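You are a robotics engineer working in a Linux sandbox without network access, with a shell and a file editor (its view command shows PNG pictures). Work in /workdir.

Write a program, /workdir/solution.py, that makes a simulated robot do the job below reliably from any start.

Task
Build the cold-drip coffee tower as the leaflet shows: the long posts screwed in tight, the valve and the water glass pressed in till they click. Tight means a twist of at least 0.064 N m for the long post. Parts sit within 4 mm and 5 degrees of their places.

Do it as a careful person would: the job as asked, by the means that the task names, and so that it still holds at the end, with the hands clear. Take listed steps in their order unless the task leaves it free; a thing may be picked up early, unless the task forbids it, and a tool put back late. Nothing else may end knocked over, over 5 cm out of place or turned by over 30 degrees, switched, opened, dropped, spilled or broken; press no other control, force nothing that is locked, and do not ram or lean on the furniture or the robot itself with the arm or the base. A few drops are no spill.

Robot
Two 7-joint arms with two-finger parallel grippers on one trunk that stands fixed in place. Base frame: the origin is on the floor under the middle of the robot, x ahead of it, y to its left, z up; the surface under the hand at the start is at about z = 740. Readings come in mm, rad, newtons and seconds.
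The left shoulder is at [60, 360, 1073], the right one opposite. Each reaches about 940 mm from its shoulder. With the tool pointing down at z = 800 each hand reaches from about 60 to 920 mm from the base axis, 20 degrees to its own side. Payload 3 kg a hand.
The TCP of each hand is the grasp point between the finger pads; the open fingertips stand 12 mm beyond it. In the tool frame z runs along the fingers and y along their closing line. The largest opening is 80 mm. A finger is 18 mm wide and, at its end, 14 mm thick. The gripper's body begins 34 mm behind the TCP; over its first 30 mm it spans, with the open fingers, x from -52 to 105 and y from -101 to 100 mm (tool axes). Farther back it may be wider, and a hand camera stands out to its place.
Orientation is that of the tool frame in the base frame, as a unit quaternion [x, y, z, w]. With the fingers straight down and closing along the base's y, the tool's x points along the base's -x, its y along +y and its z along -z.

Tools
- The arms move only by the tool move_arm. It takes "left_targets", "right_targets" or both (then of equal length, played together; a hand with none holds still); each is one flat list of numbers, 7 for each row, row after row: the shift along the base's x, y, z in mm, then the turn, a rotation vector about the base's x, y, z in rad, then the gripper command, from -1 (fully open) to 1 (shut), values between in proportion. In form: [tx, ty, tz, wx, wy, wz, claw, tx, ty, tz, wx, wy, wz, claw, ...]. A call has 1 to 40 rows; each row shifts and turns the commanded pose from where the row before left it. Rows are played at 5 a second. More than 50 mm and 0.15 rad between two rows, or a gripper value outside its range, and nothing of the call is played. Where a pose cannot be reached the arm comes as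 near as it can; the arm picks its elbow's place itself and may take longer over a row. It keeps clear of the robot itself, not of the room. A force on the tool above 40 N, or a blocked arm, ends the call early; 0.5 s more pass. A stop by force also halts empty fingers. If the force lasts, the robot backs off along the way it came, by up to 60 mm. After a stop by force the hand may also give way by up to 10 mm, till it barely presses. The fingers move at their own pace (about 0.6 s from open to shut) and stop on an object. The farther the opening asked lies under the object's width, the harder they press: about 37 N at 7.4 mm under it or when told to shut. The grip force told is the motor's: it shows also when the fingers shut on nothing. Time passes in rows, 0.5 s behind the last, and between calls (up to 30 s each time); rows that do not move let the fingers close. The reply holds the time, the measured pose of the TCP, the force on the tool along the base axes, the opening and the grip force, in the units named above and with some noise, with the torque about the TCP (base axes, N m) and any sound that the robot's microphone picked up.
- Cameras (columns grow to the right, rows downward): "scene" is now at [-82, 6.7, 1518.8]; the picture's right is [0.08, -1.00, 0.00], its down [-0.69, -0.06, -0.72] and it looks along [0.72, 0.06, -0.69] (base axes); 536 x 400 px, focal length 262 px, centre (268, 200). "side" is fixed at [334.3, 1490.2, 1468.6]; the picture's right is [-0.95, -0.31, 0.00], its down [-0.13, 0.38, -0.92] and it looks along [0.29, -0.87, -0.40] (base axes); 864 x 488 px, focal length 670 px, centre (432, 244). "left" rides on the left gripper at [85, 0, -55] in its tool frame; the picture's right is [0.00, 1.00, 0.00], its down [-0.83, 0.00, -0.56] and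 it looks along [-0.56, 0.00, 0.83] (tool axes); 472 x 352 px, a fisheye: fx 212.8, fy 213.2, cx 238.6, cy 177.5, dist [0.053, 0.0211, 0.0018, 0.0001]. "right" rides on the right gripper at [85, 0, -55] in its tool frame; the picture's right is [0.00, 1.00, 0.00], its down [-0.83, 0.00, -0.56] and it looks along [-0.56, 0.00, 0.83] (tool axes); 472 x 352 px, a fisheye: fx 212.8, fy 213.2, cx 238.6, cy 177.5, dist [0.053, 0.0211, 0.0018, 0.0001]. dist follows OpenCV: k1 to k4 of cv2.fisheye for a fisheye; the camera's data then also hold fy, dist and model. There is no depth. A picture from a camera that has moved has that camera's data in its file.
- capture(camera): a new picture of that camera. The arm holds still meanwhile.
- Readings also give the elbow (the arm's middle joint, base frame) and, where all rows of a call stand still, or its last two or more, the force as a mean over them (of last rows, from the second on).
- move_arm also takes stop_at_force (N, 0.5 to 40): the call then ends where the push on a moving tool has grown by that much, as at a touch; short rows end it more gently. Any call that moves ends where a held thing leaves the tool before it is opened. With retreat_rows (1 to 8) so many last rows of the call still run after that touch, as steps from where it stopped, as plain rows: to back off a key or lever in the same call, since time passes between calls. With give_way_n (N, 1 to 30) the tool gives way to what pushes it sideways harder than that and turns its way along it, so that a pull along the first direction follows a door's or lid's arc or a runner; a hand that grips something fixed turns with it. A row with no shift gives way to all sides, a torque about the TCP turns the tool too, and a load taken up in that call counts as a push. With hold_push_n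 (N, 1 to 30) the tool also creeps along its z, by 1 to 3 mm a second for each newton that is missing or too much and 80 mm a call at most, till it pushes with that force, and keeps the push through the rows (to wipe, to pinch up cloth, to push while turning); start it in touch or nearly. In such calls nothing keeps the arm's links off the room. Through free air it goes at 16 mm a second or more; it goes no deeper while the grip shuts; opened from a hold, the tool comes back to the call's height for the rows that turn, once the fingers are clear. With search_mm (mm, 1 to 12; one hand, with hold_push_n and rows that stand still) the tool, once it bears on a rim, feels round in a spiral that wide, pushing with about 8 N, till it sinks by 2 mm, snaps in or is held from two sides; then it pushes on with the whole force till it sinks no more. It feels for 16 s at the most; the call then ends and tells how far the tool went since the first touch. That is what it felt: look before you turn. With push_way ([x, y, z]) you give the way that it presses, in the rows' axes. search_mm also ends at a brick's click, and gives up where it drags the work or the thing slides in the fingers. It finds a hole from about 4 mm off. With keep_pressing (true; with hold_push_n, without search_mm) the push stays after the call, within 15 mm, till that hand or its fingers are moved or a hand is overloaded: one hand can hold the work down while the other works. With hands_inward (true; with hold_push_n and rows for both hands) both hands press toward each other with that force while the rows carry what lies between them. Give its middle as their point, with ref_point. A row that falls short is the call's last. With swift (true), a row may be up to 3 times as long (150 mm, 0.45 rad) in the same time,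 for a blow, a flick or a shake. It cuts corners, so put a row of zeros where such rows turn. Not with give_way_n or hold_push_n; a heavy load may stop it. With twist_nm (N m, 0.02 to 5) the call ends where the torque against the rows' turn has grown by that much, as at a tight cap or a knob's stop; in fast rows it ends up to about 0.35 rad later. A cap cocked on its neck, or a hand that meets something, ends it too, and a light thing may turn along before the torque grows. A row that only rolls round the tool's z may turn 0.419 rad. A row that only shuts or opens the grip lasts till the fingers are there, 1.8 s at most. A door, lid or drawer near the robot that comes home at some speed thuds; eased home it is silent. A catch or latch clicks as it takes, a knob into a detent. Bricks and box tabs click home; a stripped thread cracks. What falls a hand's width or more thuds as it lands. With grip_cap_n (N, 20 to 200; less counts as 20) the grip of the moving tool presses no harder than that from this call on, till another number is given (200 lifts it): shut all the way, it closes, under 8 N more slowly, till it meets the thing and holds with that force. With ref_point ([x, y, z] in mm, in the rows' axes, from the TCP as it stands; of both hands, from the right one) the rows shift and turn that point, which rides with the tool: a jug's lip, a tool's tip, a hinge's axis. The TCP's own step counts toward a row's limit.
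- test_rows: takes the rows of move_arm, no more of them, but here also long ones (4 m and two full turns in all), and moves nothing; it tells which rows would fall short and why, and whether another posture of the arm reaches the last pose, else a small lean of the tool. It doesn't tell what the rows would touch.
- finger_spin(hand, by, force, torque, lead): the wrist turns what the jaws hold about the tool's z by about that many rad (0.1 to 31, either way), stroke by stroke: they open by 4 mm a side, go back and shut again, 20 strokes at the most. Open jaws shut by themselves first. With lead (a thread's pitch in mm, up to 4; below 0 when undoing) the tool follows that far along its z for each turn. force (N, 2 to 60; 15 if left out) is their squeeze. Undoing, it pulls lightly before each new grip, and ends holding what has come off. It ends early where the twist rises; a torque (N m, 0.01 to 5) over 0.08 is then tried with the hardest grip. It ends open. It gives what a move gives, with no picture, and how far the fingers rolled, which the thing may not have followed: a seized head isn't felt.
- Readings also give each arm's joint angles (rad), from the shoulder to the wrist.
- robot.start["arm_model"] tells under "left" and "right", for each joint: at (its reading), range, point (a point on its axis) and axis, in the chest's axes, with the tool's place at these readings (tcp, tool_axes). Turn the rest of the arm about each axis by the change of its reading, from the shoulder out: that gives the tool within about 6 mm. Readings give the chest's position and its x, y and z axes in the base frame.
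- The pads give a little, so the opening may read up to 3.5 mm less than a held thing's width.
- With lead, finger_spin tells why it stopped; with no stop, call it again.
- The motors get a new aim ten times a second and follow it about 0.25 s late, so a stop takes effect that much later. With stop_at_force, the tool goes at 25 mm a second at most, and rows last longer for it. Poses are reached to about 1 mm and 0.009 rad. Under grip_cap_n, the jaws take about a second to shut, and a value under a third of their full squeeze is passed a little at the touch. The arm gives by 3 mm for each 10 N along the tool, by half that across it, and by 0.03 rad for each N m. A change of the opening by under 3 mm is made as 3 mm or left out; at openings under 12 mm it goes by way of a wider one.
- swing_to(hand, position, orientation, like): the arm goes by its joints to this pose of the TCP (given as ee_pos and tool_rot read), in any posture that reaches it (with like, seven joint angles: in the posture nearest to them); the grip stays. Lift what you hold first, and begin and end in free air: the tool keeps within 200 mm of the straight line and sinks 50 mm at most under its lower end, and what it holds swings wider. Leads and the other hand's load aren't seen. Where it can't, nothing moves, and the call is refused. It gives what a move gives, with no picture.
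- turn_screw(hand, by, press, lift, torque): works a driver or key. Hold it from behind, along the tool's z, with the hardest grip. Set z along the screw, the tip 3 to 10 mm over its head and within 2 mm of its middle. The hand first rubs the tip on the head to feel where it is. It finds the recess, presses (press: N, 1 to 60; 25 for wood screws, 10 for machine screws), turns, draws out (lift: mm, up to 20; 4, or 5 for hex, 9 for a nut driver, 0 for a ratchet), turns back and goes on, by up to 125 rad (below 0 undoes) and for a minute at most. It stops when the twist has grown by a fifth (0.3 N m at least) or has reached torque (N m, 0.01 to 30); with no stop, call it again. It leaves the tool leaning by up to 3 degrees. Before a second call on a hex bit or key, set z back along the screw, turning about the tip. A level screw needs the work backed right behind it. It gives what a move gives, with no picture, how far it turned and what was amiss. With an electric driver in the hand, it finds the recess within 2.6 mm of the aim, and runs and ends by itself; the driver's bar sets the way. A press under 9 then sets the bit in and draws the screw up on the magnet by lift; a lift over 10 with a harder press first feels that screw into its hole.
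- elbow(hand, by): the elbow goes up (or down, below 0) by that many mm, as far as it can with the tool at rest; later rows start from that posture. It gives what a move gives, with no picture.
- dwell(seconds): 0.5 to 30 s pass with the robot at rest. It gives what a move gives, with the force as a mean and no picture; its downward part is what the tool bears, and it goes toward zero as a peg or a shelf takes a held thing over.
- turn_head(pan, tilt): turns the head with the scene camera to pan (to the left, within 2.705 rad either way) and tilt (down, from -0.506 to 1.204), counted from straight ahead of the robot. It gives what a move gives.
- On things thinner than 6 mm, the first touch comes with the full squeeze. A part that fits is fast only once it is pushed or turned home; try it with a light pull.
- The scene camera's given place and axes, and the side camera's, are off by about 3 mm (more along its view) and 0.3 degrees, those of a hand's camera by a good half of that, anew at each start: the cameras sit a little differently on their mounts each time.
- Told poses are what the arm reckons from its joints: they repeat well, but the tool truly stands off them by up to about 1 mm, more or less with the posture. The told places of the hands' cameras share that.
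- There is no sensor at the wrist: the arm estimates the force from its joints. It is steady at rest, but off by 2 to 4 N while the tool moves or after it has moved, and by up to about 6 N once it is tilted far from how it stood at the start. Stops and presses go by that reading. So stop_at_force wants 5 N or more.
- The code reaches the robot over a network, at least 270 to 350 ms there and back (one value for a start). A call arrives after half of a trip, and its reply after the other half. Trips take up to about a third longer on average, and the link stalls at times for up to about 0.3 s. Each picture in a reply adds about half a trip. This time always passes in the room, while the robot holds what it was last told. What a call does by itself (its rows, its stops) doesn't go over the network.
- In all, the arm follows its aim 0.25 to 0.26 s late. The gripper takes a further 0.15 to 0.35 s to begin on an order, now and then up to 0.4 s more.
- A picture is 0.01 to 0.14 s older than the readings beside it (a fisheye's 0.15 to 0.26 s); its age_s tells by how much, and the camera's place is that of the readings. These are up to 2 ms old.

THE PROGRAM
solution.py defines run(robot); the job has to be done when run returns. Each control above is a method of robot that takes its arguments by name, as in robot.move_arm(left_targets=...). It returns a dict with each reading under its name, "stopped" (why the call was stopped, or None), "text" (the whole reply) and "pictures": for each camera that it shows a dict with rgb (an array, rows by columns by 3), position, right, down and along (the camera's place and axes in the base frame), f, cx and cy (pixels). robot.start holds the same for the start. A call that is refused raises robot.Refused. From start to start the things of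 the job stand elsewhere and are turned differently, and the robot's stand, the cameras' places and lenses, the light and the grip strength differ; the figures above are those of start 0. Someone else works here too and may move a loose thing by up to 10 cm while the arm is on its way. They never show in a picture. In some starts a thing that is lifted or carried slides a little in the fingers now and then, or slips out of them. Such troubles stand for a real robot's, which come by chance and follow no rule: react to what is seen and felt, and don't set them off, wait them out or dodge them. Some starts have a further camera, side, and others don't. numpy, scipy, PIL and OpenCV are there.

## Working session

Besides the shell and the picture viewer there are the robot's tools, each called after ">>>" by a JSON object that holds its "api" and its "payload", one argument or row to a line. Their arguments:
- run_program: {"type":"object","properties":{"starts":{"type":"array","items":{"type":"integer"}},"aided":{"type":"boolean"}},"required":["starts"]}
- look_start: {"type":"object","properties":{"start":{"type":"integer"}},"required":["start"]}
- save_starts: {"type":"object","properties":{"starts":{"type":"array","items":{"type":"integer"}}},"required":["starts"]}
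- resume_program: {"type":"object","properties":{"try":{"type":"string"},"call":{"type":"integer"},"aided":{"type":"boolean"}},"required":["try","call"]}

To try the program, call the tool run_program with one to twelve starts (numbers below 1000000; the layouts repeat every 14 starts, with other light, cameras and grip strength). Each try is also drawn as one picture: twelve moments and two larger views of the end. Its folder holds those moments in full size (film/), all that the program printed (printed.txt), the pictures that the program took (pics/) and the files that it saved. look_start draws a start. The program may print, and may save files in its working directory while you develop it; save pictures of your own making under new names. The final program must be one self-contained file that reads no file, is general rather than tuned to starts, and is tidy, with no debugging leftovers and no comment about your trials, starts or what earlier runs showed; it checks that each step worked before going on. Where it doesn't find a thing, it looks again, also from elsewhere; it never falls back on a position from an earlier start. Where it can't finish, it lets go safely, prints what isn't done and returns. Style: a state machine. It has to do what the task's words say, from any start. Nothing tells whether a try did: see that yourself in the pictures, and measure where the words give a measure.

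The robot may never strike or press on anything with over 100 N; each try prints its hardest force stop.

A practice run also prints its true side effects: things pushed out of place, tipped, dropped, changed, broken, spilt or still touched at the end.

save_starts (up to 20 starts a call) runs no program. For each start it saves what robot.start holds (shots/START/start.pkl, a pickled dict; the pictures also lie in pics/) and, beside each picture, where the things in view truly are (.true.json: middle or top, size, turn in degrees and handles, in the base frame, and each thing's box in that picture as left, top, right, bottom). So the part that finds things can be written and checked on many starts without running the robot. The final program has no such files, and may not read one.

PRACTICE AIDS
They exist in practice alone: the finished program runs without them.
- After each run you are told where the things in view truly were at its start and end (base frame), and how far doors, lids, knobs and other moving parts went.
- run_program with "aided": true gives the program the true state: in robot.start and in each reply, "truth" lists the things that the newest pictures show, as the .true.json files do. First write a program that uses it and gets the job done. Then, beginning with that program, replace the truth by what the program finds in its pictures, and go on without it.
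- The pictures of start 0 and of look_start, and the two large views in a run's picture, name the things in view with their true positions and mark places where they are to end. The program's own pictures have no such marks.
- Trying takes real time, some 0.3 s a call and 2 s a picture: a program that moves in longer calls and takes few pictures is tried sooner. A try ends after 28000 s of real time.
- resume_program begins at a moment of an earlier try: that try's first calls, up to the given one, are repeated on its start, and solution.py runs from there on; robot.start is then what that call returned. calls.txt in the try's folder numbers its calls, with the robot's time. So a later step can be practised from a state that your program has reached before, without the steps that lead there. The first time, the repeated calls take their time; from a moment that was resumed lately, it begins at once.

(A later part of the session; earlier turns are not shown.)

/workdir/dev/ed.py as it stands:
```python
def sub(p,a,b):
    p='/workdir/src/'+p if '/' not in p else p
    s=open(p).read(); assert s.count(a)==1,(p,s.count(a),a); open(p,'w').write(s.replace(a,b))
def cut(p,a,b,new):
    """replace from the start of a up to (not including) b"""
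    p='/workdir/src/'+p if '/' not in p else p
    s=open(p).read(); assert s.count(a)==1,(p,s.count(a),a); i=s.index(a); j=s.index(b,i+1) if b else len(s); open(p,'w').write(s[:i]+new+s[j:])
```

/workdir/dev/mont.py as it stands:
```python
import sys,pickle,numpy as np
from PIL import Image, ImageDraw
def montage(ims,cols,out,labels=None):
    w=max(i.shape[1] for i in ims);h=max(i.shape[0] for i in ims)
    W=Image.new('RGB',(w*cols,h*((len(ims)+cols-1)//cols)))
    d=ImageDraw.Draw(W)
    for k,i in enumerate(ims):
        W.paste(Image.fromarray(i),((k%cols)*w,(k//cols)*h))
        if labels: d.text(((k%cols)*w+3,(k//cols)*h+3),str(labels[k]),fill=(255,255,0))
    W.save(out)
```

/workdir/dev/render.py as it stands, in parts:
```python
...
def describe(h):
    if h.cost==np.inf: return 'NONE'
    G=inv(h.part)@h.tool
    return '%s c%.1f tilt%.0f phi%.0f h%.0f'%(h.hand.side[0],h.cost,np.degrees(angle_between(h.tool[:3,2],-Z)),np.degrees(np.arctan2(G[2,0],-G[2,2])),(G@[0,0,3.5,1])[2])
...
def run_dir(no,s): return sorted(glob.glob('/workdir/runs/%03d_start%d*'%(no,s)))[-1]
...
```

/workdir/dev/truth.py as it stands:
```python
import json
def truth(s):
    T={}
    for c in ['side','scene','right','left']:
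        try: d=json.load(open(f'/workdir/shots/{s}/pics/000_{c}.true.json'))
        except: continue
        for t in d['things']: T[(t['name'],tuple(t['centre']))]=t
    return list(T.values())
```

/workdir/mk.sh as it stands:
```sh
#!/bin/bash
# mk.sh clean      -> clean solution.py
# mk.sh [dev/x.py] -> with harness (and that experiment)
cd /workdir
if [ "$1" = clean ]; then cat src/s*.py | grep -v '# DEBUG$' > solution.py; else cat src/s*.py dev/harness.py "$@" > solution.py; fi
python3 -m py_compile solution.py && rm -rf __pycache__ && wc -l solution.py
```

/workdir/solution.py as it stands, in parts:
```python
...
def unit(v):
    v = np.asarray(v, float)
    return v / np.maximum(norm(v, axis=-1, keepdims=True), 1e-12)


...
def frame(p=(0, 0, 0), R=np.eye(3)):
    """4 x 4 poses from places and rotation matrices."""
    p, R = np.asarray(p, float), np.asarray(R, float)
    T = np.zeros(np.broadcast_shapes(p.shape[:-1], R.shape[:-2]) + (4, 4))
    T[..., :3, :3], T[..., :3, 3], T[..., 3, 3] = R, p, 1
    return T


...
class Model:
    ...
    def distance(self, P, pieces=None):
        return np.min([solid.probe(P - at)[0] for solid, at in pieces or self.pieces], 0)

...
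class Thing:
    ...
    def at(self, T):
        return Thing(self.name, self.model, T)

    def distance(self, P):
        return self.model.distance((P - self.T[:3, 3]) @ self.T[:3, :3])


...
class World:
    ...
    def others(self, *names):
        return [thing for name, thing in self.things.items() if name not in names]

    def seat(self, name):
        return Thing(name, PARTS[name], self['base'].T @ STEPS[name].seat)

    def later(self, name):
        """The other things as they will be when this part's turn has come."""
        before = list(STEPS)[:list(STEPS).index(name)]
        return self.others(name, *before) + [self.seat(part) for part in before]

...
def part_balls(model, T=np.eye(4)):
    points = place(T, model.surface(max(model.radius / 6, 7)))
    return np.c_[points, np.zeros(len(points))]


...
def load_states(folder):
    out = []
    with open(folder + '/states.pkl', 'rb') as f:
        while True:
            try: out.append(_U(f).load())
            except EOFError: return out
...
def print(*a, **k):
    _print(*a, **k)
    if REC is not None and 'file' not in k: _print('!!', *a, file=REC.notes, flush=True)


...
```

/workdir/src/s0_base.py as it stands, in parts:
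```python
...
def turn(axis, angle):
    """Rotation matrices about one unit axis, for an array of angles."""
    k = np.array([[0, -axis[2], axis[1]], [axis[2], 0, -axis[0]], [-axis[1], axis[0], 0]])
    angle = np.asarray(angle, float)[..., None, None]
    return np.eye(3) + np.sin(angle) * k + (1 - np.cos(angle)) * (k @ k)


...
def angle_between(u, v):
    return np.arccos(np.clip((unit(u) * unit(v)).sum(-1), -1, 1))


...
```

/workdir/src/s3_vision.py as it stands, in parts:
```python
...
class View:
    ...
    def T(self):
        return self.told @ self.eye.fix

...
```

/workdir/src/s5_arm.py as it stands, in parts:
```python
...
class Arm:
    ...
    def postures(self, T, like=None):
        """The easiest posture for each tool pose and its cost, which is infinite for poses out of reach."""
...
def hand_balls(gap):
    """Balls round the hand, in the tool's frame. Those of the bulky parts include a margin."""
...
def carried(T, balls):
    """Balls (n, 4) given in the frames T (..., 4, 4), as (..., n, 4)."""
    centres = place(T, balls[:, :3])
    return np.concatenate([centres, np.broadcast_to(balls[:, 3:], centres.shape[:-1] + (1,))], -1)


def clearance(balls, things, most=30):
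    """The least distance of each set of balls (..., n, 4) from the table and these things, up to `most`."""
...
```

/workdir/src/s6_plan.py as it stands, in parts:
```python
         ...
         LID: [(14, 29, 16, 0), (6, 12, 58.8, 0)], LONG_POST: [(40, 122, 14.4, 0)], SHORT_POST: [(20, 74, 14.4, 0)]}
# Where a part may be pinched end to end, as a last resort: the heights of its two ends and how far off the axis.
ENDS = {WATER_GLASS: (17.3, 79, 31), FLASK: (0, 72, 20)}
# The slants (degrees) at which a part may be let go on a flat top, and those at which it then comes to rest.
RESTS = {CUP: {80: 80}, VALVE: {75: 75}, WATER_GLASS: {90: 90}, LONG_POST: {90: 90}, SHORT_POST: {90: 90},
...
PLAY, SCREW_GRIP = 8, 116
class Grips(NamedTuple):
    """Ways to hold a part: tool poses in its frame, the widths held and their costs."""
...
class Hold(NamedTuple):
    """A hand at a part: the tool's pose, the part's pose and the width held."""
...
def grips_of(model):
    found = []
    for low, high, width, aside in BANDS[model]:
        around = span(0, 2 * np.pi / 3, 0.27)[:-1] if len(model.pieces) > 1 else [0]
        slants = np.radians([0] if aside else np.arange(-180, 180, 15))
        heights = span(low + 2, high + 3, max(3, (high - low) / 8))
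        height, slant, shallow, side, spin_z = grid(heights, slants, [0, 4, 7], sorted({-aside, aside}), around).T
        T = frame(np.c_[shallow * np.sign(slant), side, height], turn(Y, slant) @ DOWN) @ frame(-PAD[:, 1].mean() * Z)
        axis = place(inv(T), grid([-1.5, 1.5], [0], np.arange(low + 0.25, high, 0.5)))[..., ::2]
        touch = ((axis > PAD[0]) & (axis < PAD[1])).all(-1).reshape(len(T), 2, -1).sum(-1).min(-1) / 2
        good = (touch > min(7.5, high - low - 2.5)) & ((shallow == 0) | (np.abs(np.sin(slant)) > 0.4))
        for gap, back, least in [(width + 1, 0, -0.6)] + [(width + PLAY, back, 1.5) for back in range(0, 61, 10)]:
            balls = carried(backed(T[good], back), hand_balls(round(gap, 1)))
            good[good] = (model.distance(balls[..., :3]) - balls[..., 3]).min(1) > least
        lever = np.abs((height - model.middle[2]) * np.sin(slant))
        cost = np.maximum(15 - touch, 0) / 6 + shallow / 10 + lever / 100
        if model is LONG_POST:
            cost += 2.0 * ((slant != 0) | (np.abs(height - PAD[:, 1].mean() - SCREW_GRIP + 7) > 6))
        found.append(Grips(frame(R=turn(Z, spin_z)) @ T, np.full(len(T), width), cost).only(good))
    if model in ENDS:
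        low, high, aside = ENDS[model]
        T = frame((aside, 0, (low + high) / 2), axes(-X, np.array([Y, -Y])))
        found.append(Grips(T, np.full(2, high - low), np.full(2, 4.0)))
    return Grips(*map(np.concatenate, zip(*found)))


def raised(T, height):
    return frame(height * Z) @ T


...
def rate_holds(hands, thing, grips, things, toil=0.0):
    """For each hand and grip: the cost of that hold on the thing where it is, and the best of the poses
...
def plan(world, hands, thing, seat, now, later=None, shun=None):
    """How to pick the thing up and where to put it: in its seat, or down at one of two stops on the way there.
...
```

>>> {"api": "run_program", "payload": {
  "starts": [4,7],
  "aided": true
}}

```text
start 4: the program ran to its end; ended at 122 s after 57 calls; force stops 0; side effects: none; picture: runs/020_start4/film.png
truly, at the start (base frame, mm): tower base middle [728.0, 60.0, 749.0], turned -72.0 degrees; cup shelf middle [795.0, 406.0, 773.0], turned -105.0 degrees; top shelf middle [777.0, -297.0, 774.0], turned -94.0 degrees; short post middle [708.0, 286.0, 795.0], turned -105.0 degrees; short post middle [761.0, 272.0, 795.0], turned -105.0 degrees; short post middle [814.0, 257.0, 795.0], turned -105.0 degrees; coffee flask middle [604.0, -113.0, 786.0], turned 139.0 degrees; grounds cup middle [636.0, -235.0, 785.0], turned -94.0 degrees; drip screen middle [560.0, -306.0, 761.0], turned -23.0 degrees; walnut lid middle [756.0, 210.0, 760.0], turned -10.0 degrees; long post middle [694.0, 492.0, 819.0], turned -105.0 degrees; long post middle [678.0, 435.0, 819.0], turned -105.0 degrees; long post middle [662.0, 377.0, 819.0], turned -105.0 degrees; drip valve middle [559.0, 29.0, 752.0], turned 146.0 degrees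; water glass middle [906.0, -176.0, 769.0], turned -87.0 degrees; glassware board middle [726.0, -246.0, 769.0], turned -94.0 degrees
truly, at the end (base frame, mm): tower base middle [728.0, 60.0, 749.0], turned -72.0 degrees; cup shelf middle [795.0, 406.0, 773.0], turned -105.0 degrees; top shelf middle [777.0, -297.0, 774.0], turned -94.0 degrees; short post middle [708.0, 286.0, 795.0], turned -105.0 degrees; short post middle [761.0, 272.0, 795.0], turned -105.0 degrees; short post middle [814.0, 257.0, 795.0], turned -105.0 degrees; coffee flask middle [604.0, -113.0, 786.0], turned 139.0 degrees; grounds cup middle [636.0, -235.0, 785.0], turned -94.0 degrees; drip screen middle [560.0, -306.0, 761.0], turned -23.0 degrees; walnut lid middle [756.0, 210.0, 760.0], turned -10.0 degrees; long post middle [694.0, 492.0, 819.0], turned -105.0 degrees; long post middle [678.0, 435.0, 819.0], turned -105.0 degrees; long post middle [662.0, 377.0, 819.0], turned -105.0 degrees; drip valve middle [559.0, 29.0, 752.0], turned 146.0 degrees; water glass middle [924.0, -133.0, 771.0], turned -31.0 degrees; glassware board middle [726.0, -246.0, 769.0], turned -94.0 degrees
r c8.9 tilt30 phi90 h48 [ 645.13 -326.14  779.  ] [ 0.71 -0.71  0.  ]
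water glass: the fingers did not close on it as they should

start 7: the program ran to its end; ended at 115 s after 57 calls; force stops 0; side effects: none; picture: runs/020_start7/film.png
truly, at the start (base frame, mm): tower base middle [728.0, 77.0, 749.0], turned -80.0 degrees; cup shelf middle [802.0, 433.0, 773.0], turned -86.0 degrees; top shelf middle [821.0, -306.0, 774.0], turned -97.0 degrees; short post middle [761.0, 291.0, 795.0], turned -86.0 degrees; short post middle [816.0, 295.0, 795.0], turned -86.0 degrees; short post middle [870.0, 299.0, 795.0], turned -86.0 degrees; coffee flask middle [627.0, -137.0, 782.0], turned -22.0 degrees; grounds cup middle [661.0, -403.0, 773.0], turned 23.0 degrees; drip screen middle [612.0, -209.0, 757.0], turned 160.0 degrees; walnut lid middle [887.0, 237.0, 760.0], turned -164.0 degrees; long post middle [679.0, 480.0, 819.0], turned -86.0 degrees; long post middle [683.0, 420.0, 819.0], turned -86.0 degrees; long post middle [687.0, 361.0, 819.0], turned -86.0 degrees; drip valve middle [594.0, 56.0, 752.0], turned 136.0 degrees; water glass middle [911.0, 77.0, 769.0], turned -116.0 degrees; post board middle [766.0, 381.0, 754.0], turned -86.0 degrees
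truly, at the end (base frame, mm): tower base middle [728.0, 77.0, 749.0], turned -80.0 degrees; cup shelf middle [802.0, 433.0, 773.0], turned -86.0 degrees; top shelf middle [821.0, -306.0, 774.0], turned -97.0 degrees; short post middle [761.0, 291.0, 795.0], turned -86.0 degrees; short post middle [816.0, 295.0, 795.0], turned -86.0 degrees; short post middle [870.0, 299.0, 795.0], turned -86.0 degrees; coffee flask middle [627.0, -137.0, 782.0], turned -22.0 degrees; grounds cup middle [661.0, -403.0, 773.0], turned 23.0 degrees; drip screen middle [612.0, -209.0, 757.0], turned 160.0 degrees; walnut lid middle [887.0, 237.0, 760.0], turned -164.0 degrees; long post middle [679.0, 480.0, 819.0], turned -86.0 degrees; long post middle [683.0, 420.0, 819.0], turned -86.0 degrees; long post middle [687.0, 361.0, 819.0], turned -86.0 degrees; drip valve middle [594.0, 56.0, 752.0], turned 136.0 degrees; water glass middle [918.0, 6.0, 771.0], turned 68.0 degrees; post board middle [766.0, 381.0, 754.0], turned -86.0 degrees
l c10.1 tilt46 phi90 h48 [639.61 577.55 769.  ] [ 0.71 -0.71  0.  ]
water glass: the fingers did not close on it as they should
```

```bash
cd /workdir && cat runs/020_start4/notes.txt | cut -c1-200; echo; cat runs/020_start7/notes.txt | cut -c1-200; tail -12 runs/020_start4/calls.txt | cut -c1-200; ls runs/020_start4/pics | tail -5; cat src/s1_shapes.py | grep -n "WATER_GLASS" -A4 | head -30
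```

```text
4 3s == survey base
38 60s == draw_base base
38 60s == choose base
     TRUTH water glass [-0.1 0.8 -0.5] 90 base [-0.4 -0.3 -0. ] 0
!! r c8.9 tilt30 phi90 h48 [ 645.13 -326.14  779.  ] [ 0.71 -0.71  0.  ]
     aside water glass r c8.9 tilt30 phi90 h48 [645.13 -326.14 779. ]
38 60s == grasp water glass
     follow 0.75 [-0.72 -0.96 0.92] 0.21
     follow 0.77 [-0.06 0.06 0.25] 0.13
     gap -58.70 [0.22 1.2 0.32]
!! water glass: the fingers did not close on it as they should
48 110s == recover water glass
48 110s == choose water glass
48 110s == search water glass
     found [[(0.62, 'water glass', [924, -134, 772])]]
     TRUTH water glass [-0.  0.5 -1.4] 44 base [-0.4 -0.3 -0. ] 0
56 120s == choose water glass
     TRUTH water glass [-0.  0.5 -1.4] 44 base [-0.4 -0.3 -0. ] 0
     TRUTH water glass [-0.  0.5 -1.4] 44 base [-0.4 -0.3 -0. ] 0

4 3s == survey base
38 53s == draw_base base
38 53s == choose base
     TRUTH water glass [0.  0.1 -0.9] 90 base [-0.2 0.1 -0.1] 0
!! l c10.1 tilt46 phi90 h48 [639.61 577.55 769.  ] [ 0.71 -0.71  0.  ]
     aside water glass l c10.1 tilt46 phi90 h48 [639.61 577.55 769. ]
38 53s == grasp water glass
     follow 0.76 [0.17 -0.26 0.12] 0.84
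     follow 0.76 [-0.  0.33 0.25] 0.13
     gap -61.70 [0.55 -0.23 -0.32]
!! water glass: the fingers did not close on it as they should
48 103s == recover water glass
48 103s == choose water glass
48 103s == search water glass
     found [[(0.64, 'water glass', [918, 6, 772]), (0.63, 'water glass', [918, 6, 772])]]
     TRUTH water glass [-0.3 0.3 -1. ] 43 base [-0.2 0.1 -0.1] 0
56 113s == choose water glass
     TRUTH water glass [-0.3 0.3 -1. ] 43 base [-0.2 0.1 -0.1] 0
     TRUTH water glass [-0.3 0.3 -1. ] 43 base [-0.2 0.1 -0.1] 0
46 106.2 s move_arm
47 108.2 s move_arm
48 110.3 s move_arm
49 112.4 s move_arm
50 112.8 s capture
51 114.8 s move_arm
52 115.2 s capture
53 117.3 s move_arm
54 117.6 s capture
55 119.8 s move_arm
56 120.1 s capture
57 121.9 s capture
068_right.png
070_right.json
070_right.png
071_right.json
071_right.png
202:WATER_GLASS = Model(Round((0, 0, BRASS), (3.7, 0, BRASS), (5.6, 3, BRASS), (5.6, 10.9, GLASS), (24, 19.7, GLASS),
203-                          (29, 32.4, GLASS), (29, 79, GLASS), (26.5, 79, GLASS), (26.5, 33, GLASS), (22, 22, GLASS),
204-                          (0, 14, GLASS), lines=[(29, z) for z in (40, 50, 60, 70)]))
205-LID = Model(Round((0, 0, WALNUT), (23.8, 0, WALNUT), (23.8, 6.7, WALNUT), (29.4, 6.7, WALNUT), (29.4, 11.2, WALNUT),
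206-                  (8, 14.2, BRASS), (8, 29, BRASS), (0, 29, BRASS)))
```

```bash
cd /workdir && ./py - <<'EOF'
from ed import *
cut('src/s6_plan.py', "# Where a part may be pinched end to end", "# The slants (degrees)", "")
cut('src/s6_plan.py', "    if model in ENDS:", "    return Grips(*map(np.concatenate", "")
EOF
./mk.sh; cat dev/render.py | head -60; cat > dev/t14.py <<'EOF'
from render import *
import solution as S
S.Job3 = S.Job
globals()['Job3']=S.Job
for run in ('020_start4', '020_start7'):
    n, name, job = [s for s in load_states('runs/' + run) if s[1] == 'grasp'][0]
    w = job.world; g = w['water glass']
    hand = min(job.hands, key=lambda h: norm(h.arm.shoulder - g.middle))
    d = unit(np.cross(g.axis, Z)); d *= np.sign(d @ (hand.arm.shoulder - g.middle))
    print(run, g.middle, g.axis, d)
    for s in (0, 5, 10, 15, 20, 25, 30, 40, 50, 60, 70):
        t = g.at(frame(d * s) @ g.T)
        b = part_balls(t.model, t.T); b = b[b[:, 2] > 745]
        room = min(o.distance(b[:, :3]).min() for o in w.others('water glass'))
        h, tg = plan(w, job.hands, t, w.seat('water glass'), w.others('water glass'), w.later('water glass'))
        h2, tg2 = plan(w, job.hands, t, w.seat('water glass'), w.later('water glass'))
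        print(s, round(room, 1), describe(h), tg.middle, '| later', describe(h2), tg2.middle)
EOF
./py dev/t14.py
```

```text
2097 solution.py
from lab import *
def material_at(thing,P):
    Pl=(P-thing.T[:3,3])@thing.T[:3,:3]
    r=[s.probe(Pl-at) for s,at in thing.model.pieces]
    d=np.array([x[0] for x in r]); m=np.array([x[1] for x in r])
    d=np.abs(d); 
    for k,(s,at) in enumerate(thing.model.pieces):
        if k and isinstance(s,Round) and s.a[:,1].max()==0: d[k]-=0.7
    return m[d.argmin(0),np.arange(len(P))]
def labels(view,things):
    depth=view.eye.hand_depth(view.gap).copy(); lab=np.where(depth<FAR,-2,-1); who=np.full(len(lab),-1)
    T=view.T
    for k,t in enumerate(things):
        i,d,_=view.trace(t); near=d<depth[i]; i,d=i[near],d[near]
        depth[i]=d; who[i]=k; lab[i]=material_at(t,T[:3,3]+view.eye.rays[i]@T[:3,:3].T*(d[:,None]-0.6))
    return lab.reshape(view.eye.shape),who.reshape(view.eye.shape),depth.reshape(view.eye.shape)
def overlay(view,things,zoom=2,others=None,gain=1.25,box=None):
    im=cv2.resize(np.clip(view.rgb*gain,0,255).astype(np.uint8),None,fx=zoom,fy=zoom,interpolation=cv2.INTER_CUBIC)
    for t in things:
        if t.T is None: continue
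        cover=view.cover([o for o in (others if others is not None else things) if o.name!=t.name and o.T is not None and o.model not in (TABLE,)])
        eye=(inv(t.T)@view.T)[:3,3]
        P=place(t.T,t.model.edges(eye,max(1.5,3*norm(eye-t.model.middle)/213))[0]); uv,d=view.project(P)
        ok=cover[0][view.pixel(uv,2)]>d-4
        for u,v in ((uv[ok]+.5)*zoom-.5): cv2.circle(im,(int(round(u)),int(round(v))),0 if zoom<3 else 1,(0,255,255),-1)
    return im
def crop(view,thing,things,size=300,zoom=4):
    uv,d=view.project(thing.middle); r=max(18,int(thing.model.radius/d*213*1.35))
    zoom=max(1,round(size/(2*r)))
    im=overlay(view,[thing],zoom,things); im=np.pad(im,((2000,2000),(2000,2000),(0,0)))
    u,v=np.clip((uv*zoom).astype(int),-1000,1000+472*zoom-1500 if False else 472*zoom+500)+2000; r*=zoom
    return cv2.resize(im[v-r:v+r,u-r:u+r],(size,size),interpolation=cv2.INTER_AREA)
def views_of(P,gap=80):
    eyes={}; V=[]
    for p in P:
        if p['cam'] not in('left','right'): continue
        e=eyes.setdefault(p['cam'],None) or Eye(p); eyes[p['cam']]=e
        v=View(p,e,p.get('gap',p['read'].get(p['cam']+'_finger_gap',gap))); v.hand=p['cam']; v.truth=p.get('truth'); v.tag=p.get('tag'); V.append(v)
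    return V,eyes
def from_truth(t,az=0.0):
    m=MODELS[t['name']]; tilt=np.radians(t['tilt'])
    if t['tilt']==0: R=turn(Z,np.radians(t['yaw']+{'top shelf':150}.get(t['name'],90)))
    else: R=turn(Z,az)@turn(Y,tilt)
    return Thing(t['name']+str(t['centre'][:2]) if 'post' in t['name'] else t['name'],m,frame(np.array(t['centre'])-R@m.middle,R))
def fixtures(things):
    T={t.name:t for t in things}; out=[]
    for n,m,k in (('cup shelf',POST_BOARD,0),('top shelf',GLASS_BOARD,-60)):
        s=T[n]; R=s.T[:3,:3]@turn(Z,np.radians(k)); out.append(Thing(n+' board',m,frame(s.T[:3,3]-R@SHELF_SEATS[s.model],R)))
    return out

TN={'base':'tower base','flask':'coffee flask','valve':'drip valve','lid':'walnut lid'}
def compare(w,tt,quiet=False):
    out=[]
    for n,m in PARTS.items():
        if n not in w.things: out.append(n+' MISSING'); continue
        x=w[n]; c=[t for t in tt if t['name']==TN.get(n,n.rstrip(' 123'))]
        if not c: continue
        t=min(c,key=lambda t:norm(x.middle-t['centre'])); e=x.middle-t['centre']; dt=np.degrees(angle_between(x.axis,Z))-t['tilt']
        if norm(e)>quiet or abs(dt)>max(3,quiet): out.append('%s %s %+.0f'%(n,np.round(e,1),dt))
    return outTraceback (most recent call last):
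  File "<stdin>", line 2, in <module>
  File "/workdir/dev/ed.py", line 7, in cut
    s=open(p).read(); assert s.count(a)==1,(p,s.count(a),a); i=s.index(a); j=s.index(b,i+1) if b else len(s); open(p,'w').write(s[:i]+new+s[j:])
      ~~~~^^^
FileNotFoundError: [Errno 2] No such file or directory: 'src/s6_plan.py'
python3.13: can't open file '/workdir/dev/dev/t14.py': [Errno 2] No such file or directory
```

```bash
cd /workdir && cat py dev/ed.py; sed -n 1,20p dev/t13.py; sed -n 1,25p dev/lab.py
```

```text
#!/bin/bash
# run a script (or stdin) with dev/ on the path
cd /workdir/dev; PYTHONPATH=/workdir/dev:$PYTHONPATH OMP_NUM_THREADS=1 python3 "$@"
def sub(p,a,b):
    p='/workdir/src/'+p if '/' not in p else p
    s=open(p).read(); assert s.count(a)==1,(p,s.count(a),a); open(p,'w').write(s.replace(a,b))
def cut(p,a,b,new):
    """replace from the start of a up to (not including) b"""
    p='/workdir/src/'+p if '/' not in p else p
    s=open(p).read(); assert s.count(a)==1,(p,s.count(a),a); i=s.index(a); j=s.index(b,i+1) if b else len(s); open(p,'w').write(s[:i]+new+s[j:])
from render import *
for a in sys.argv[1:]:
  no,s=map(int,a.split(':')); st=load_states(run_dir(no,s)); log=LOG((no,s))
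  for n,state,job in st:
    if state!='carry': continue
    revive(job); h=job.hand; things=job.around()
    hold=plan_setting(h,job.target,things)
    if not hold.hand: continue
    t=job.target.at(hold.part); T=raised(hold.tool,rise(t,things)+15)
    g,c=h.arm.postures(T[None]); t0=time.time(); way=find_way(h.arm,h.q,g[0],h.balls(),things,job.toll); dt=time.time()-t0
    if way is None: print(a,n,job.name,'NO WAY %.1fs'%dt); continue
    P=h.arm.forward(way)[0][:,:3,3]; old=len(log[n+1][1].get(h.side+'_targets',[]))//7
    rows=np.maximum(norm(np.diff(P,axis=0),axis=1)/42,np.abs(np.diff(way,axis=0)).max(1)/0.125).sum()
    print(a,n,job.name,'%.1fs'%dt,'rows %d (was %d)'%(rows,old),'z',P[:,2].round().astype(int).tolist())
"""offline helpers: exec the src modules into one namespace"""
import glob,pickle,sys,time,os
sys.path.insert(0,'/workdir/dev')
for f in sorted(glob.glob('/workdir/src/s*.py')):
    exec(compile(open(f).read(),f,'exec'),globals())
exec(compile(open('/workdir/dev/harness.py').read(),'harness','exec'),globals())
from mont import montage
from truth import truth
np.set_printoptions(suppress=True,precision=2,linewidth=170)
def heading(v): return np.arctan2(v[..., 1], v[..., 0])
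def L(r): return pickle.load(open('/workdir/runs/%s/pics.pkl'%r,'rb'))
MODELS={'tower base':BASE,'cup shelf':CUP_SHELF,'top shelf':TOP_SHELF,'long post':LONG_POST,'short post':SHORT_POST,'coffee flask':FLASK,'grounds cup':CUP,'drip screen':SCREEN,'drip valve':VALVE,'water glass':WATER_GLASS,'walnut lid':LID}
def LOG(r):
    if isinstance(r,tuple): r=sorted(glob.glob('/workdir/runs/%03d_start%d'%r))[-1].split('/')[-1]
    out=[]
    with open('/workdir/runs/%s/log.pkl'%r,'rb') as f:
        while True:
            try: out.append(pickle.load(f))
            except EOFError: return out
CAMERA = frame((85, 0, -55), np.c_[Y, (-0.8262, 0, -0.5633), (-0.5633, 0, 0.8262)])
def start_tool(log,h,p):
    r=log[0][2]
    if h in r.get('pictures',{}): return told_pose(p)@inv(told_pose(r['pictures'][h]))@frame(r[h+'_ee_pos'],Rotation.from_quat(r[h+'_tool_rot']).as_matrix())
    return told_pose(p)@inv(CAMERA)
def log_views(log):
```

```bash
cd /workdir && ./py - <<'EOF'
from ed import *
cut('s6_plan.py', "# Where a part may be pinched end to end", "# The slants (degrees)", "")
cut('s6_plan.py', "    if model in ENDS:", "    return Grips(*map(np.concatenate", "")
EOF
cat > dev/t14.py <<'EOF'
from render import *
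import lab
lab.Job3 = Job
for s in (4, 7):
    n, name, job = [x for x in load_states(run_dir(20, s)) if x[1] == 'grasp'][0]
    w = job.world; g = w['water glass']
    hand = min(job.hands, key=lambda h: norm(h.arm.shoulder - g.middle))
    d = unit(np.cross(g.axis, Z)); d *= np.sign(d @ (hand.arm.shoulder - g.middle))
    print(s, g.middle, g.axis, d)
    for s in (0, 5, 10, 15, 20, 25, 30, 40, 50, 60, 70):
        t = g.at(frame(d * s) @ g.T)
        b = part_balls(t.model, t.T); b = b[b[:, 2] > 745]
        room = min(o.distance(b[:, :3]).min() for o in w.others('water glass'))
        h, tg = plan(w, job.hands, t, w.seat('water glass'), w.others('water glass'), w.later('water glass'))
        h2, tg2 = plan(w, job.hands, t, w.seat('water glass'), w.later('water glass'))
        print(s, round(room, 1), describe(h), tg.middle, '| later', describe(h2), tg2.middle)
EOF
time ./py t14.py
```

```text
4 [ 906.08 -176.8   769.51] [-0.06  1.    0.  ] [-1.   -0.06  0.  ]
0 7.5 NONE [ 728.41   60.33 1018.7 ] | later NONE [ 728.41   60.33 1018.7 ]
5 2.7 NONE [ 728.41   60.33 1018.7 ] | later NONE [ 728.41   60.33 1018.7 ]
10 1.2 NONE [ 728.41   60.33 1018.7 ] | later NONE [ 728.41   60.33 1018.7 ]
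15 -1.8 r c7.9 tilt15 phi-90 h2 [ 641.72 -433.87  769.  ] | later r c7.8 tilt15 phi-90 h2 [ 686.29 -433.86  769.  ]
20 -4.1 r c7.1 tilt15 phi-90 h2 [ 641.72 -433.87  769.  ] | later r c7.0 tilt15 phi90 h45 [ 728.41   60.33 1018.7 ]
25 -4.2 r c6.7 tilt15 phi-90 h2 [ 641.72 -433.87  769.  ] | later r c5.9 tilt15 phi90 h45 [ 728.41   60.33 1018.7 ]
30 -4.2 r c6.4 tilt15 phi-90 h2 [ 641.72 -433.87  769.  ] | later r c6.5 tilt15 phi90 h45 [ 728.41   60.33 1018.7 ]
40 -4.7 r c6.3 tilt15 phi-90 h2 [ 641.72 -433.87  769.  ] | later r c6.6 tilt21 phi75 h35 [ 728.41   60.33 1018.7 ]
50 -4.7 r c6.3 tilt15 phi-90 h2 [ 641.72 -433.87  769.  ] | later r c6.4 tilt21 phi75 h35 [ 728.41   60.33 1018.7 ]
60 -4.7 r c7.0 tilt15 phi-90 h2 [ 641.72 -433.87  769.  ] | later r c6.0 tilt15 phi-90 h2 [ 686.29 -433.86  769.  ]
70 -4.7 r c5.8 tilt15 phi-105 h40 [ 645.13 -326.14  779.  ] | later r c5.8 tilt0 phi90 h45 [ 728.41   60.33 1018.7 ]
7 [910.95  76.91 769.91] [ 0.44  0.9  -0.01] [-0.9   0.44 -0.  ]
0 45.1 NONE [ 728.22   76.89 1018.7 ] | later NONE [ 728.22   76.89 1018.7 ]
5 46.6 NONE [ 728.22   76.89 1018.7 ] | later NONE [ 728.22   76.89 1018.7 ]
10 48.3 NONE [ 728.22   76.89 1018.7 ] | later NONE [ 728.22   76.89 1018.7 ]
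15 50.5 l c10.8 tilt34 phi105 h66 [655.48 175.76 769.  ] | later NONE [ 728.22   76.89 1018.7 ]
20 53.0 l c9.1 tilt31 phi-90 h61 [639.61 577.55 769.  ] | later NONE [ 728.22   76.89 1018.7 ]
25 51.4 l c8.3 tilt31 phi-90 h61 [639.61 577.55 769.  ] | later NONE [ 728.22   76.89 1018.7 ]
30 47.0 l c8.0 tilt31 phi-90 h66 [655.48 175.76 769.  ] | later NONE [ 728.22   76.89 1018.7 ]
40 38.3 l c7.5 tilt31 phi-90 h66 [655.48 175.76 769.  ] | later NONE [ 728.22   76.89 1018.7 ]
50 30.1 l c6.4 tilt21 phi105 h40 [639.61 577.55 769.  ] | later NONE [ 728.22   76.89 1018.7 ]
60 22.0 l c5.3 tilt16 phi-90 h40 [639.61 577.55 769.  ] | later NONE [ 728.22   76.89 1018.7 ]
70 15.0 l c4.9 tilt16 phi-90 h45 [639.61 577.55 769.  ] | later NONE [ 728.22   76.89 1018.7 ]
real	5m31.627s
user	5m15.839s
sys	0m1.493s
```

```bash
cd /workdir && cat > dev/t14.py <<'EOF'
from render import *
import lab
lab.Job3 = Job
for s in (4, 7):
    n, name, job = [x for x in load_states(run_dir(20, s)) if x[1] == 'grasp'][0]
    w = job.world; g = w['water glass']
    hand = min(job.hands, key=lambda h: norm(h.arm.shoulder - g.middle))
    d = unit(np.cross(g.axis, Z)); d *= np.sign(d @ (hand.arm.shoulder - g.middle))
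    b = part_balls(g.model, g.T); b = b[b[:, 2] > 745]
    print(s, [(o.name, round(o.distance(b[:, :3]).min(), 1)) for o in w.others('water glass') if o.distance(b[:, :3]).min() < 60])
    lab.symmetries = lambda m: frame(R=turn(Z, np.arange(144) * 2 * np.pi / 144))
    grips = grips_of(g.model)
    for sh in (0, 4, 7, 10):
        t = g.at(frame(d * sh) @ g.T); t0 = time.time()
        c, parts = rate_holds([hand], t, grips, w.others('water glass'))
        out = []
        for k in np.argsort(c[0])[:6]:
            if c[0, k] < np.inf: out.append(describe(Hold(c[0, k], hand, parts[0, k] @ grips.T[k], parts[0, k], grips.width[k])) + ' g%.1f' % grips.cost[k])
        print(sh, '%.1fs' % (time.time() - t0), (c < np.inf).sum(), len(grips.T), out)
EOF
time ./py t14.py
```

```text
4 [('glass board', np.float64(7.5))]
0 1.5s 0 245 []
4 1.3s 0 245 []
7 1.5s 14 245 ['r c3.8 tilt25 phi-75 h2 g2.2', 'r c3.8 tilt20 phi-90 h56 g2.0', 'r c4.0 tilt23 phi105 h40 g1.8', 'r c4.0 tilt23 phi-105 h40 g1.8', 'r c4.1 tilt18 phi-90 h2 g1.4', 'r c4.2 tilt18 phi90 h2 g1.4']
10 1.5s 26 245 ['r c2.9 tilt25 phi-75 h2 g2.2', 'r c3.1 tilt20 phi-90 h56 g2.0', 'r c3.2 tilt23 phi105 h40 g1.8', 'r c3.2 tilt23 phi-105 h40 g1.8', 'r c3.3 tilt23 phi105 h45 g1.9', 'r c3.3 tilt23 phi-105 h45 g1.9']
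7 [('leaflet', np.float64(45.1))]
0 1.8s 0 245 []
4 2.1s 0 245 []
7 2.2s 2 245 ['l c5.6 tilt36 phi90 h56 g2.0', 'l c5.6 tilt36 phi-90 h56 g2.0']
10 2.2s 6 245 ['l c4.3 tilt33 phi-90 h56 g2.0', 'l c4.3 tilt33 phi90 h56 g2.0', 'l c6.1 tilt36 phi105 h72 g2.2', 'l c6.2 tilt36 phi-105 h72 g2.2', 'l c6.4 tilt36 phi105 h77 g2.1', 'l c6.5 tilt36 phi-105 h77 g2.1']
real	0m15.370s
user	0m12.079s
sys	0m2.450s
```

```bash
cd /workdir && cat > dev/t14.py <<'EOF'
from render import *
import lab
lab.Job3 = Job
for s in (4, 7):
    n, name, job = [x for x in load_states(run_dir(20, s)) if x[1] == 'grasp'][0]
    w = job.world; g = w['water glass']
    hand = min(job.hands, key=lambda h: norm(h.arm.shoulder - g.middle))
    parts = g.T @ frame(R=turn(Z, np.arange(360) * 2 * np.pi / 360))
    grips = grips_of(g.model); things = w.others('water glass')
    T = parts[:, None] @ grips.T
    slant = angle_between(T[..., :3, 2], -Z)
    live = slant < 1.1
    reach = np.zeros_like(live); reach[live] = hand.arm.postures(T[live])[1] < np.inf
    rows = []
    for i, k in zip(*np.nonzero(reach)):
        b = carried(T[i, k], hand_balls(round(grips.width[k] + PLAY, 1)))
        r = clearance(b, things)
        if r > -6:
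            who = min([(float((o.distance(b[:, :3]) - b[:, 3]).min()), o.name, int((o.distance(b[:, :3]) - b[:, 3]).argmin())) for o in things] + [(float((b[:, 2] - b[:, 3]).min() - 740), 'tab', int((b[:, 2] - b[:, 3]).argmin()))])
            rows.append((round(float(r), 1), describe(Hold(0, hand, T[i, k], parts[i], 0)), who[1], hand_balls(round(grips.width[k] + PLAY, 1))[who[2]].round().tolist(), float(hand.arm.postures(T[i, k][None])[1][0].round(1)), float(hand.arm.postures(raised(T[i, k], 40)[None])[1][0].round(1))))
    print(s, g.T[:3, 3], g.axis)
    for r in sorted(rows, reverse=True)[:14]: print('  ', r)
EOF
time ./py t14.py
```

```text
4 [ 908.33 -216.23  769.45] [-0.06  1.    0.  ]
   (0.5, 'r c0.0 tilt22 phi90 h56', 'glass board', [-9.0, -47.0, 12.0, 0.0], 3.3, 1.1)
   (0.5, 'r c0.0 tilt22 phi-90 h56', 'glass board', [9.0, 47.0, 12.0, 0.0], 3.0, 0.9)
   (0.1, 'r c0.0 tilt25 phi105 h51', 'glass board', [-9.0, -47.0, 12.0, 0.0], 3.5, 0.9)
   (0.1, 'r c0.0 tilt25 phi105 h45', 'glass board', [-9.0, -47.0, 12.0, 0.0], 2.7, 0.8)
   (0.1, 'r c0.0 tilt25 phi105 h40', 'glass board', [-9.0, -47.0, 12.0, 0.0], 2.4, 0.8)
   (0.1, 'r c0.0 tilt25 phi-105 h51', 'glass board', [9.0, 47.0, 12.0, 0.0], 3.5, 0.9)
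   (0.1, 'r c0.0 tilt25 phi-105 h45', 'glass board', [9.0, 47.0, 12.0, 0.0], 2.7, 0.8)
   (0.1, 'r c0.0 tilt25 phi-105 h40', 'glass board', [9.0, 47.0, 12.0, 0.0], 2.4, 0.8)
   (-0.2, 'r c0.0 tilt23 phi90 h56', 'glass board', [-9.0, -47.0, 12.0, 0.0], 2.3, 0.8)
   (-0.2, 'r c0.0 tilt23 phi-90 h56', 'glass board', [9.0, 47.0, 12.0, 0.0], 1.9, 0.6)
   (-0.6, 'r c0.0 tilt26 phi105 h66', 'glass board', [-9.0, -47.0, 12.0, 0.0], 3.3, 0.9)
   (-0.6, 'r c0.0 tilt26 phi105 h61', 'glass board', [-9.0, -47.0, 12.0, 0.0], 2.6, 0.8)
   (-0.6, 'r c0.0 tilt26 phi105 h56', 'glass board', [-9.0, -47.0, 12.0, 0.0], 2.3, 0.7)
   (-0.6, 'r c0.0 tilt26 phi105 h51', 'glass board', [-9.0, -47.0, 12.0, 0.0], 2.0, 0.7)
7 [893.62  41.41 770.15] [ 0.44  0.9  -0.01]
real	0m11.345s
user	0m9.738s
sys	0m0.334s
```

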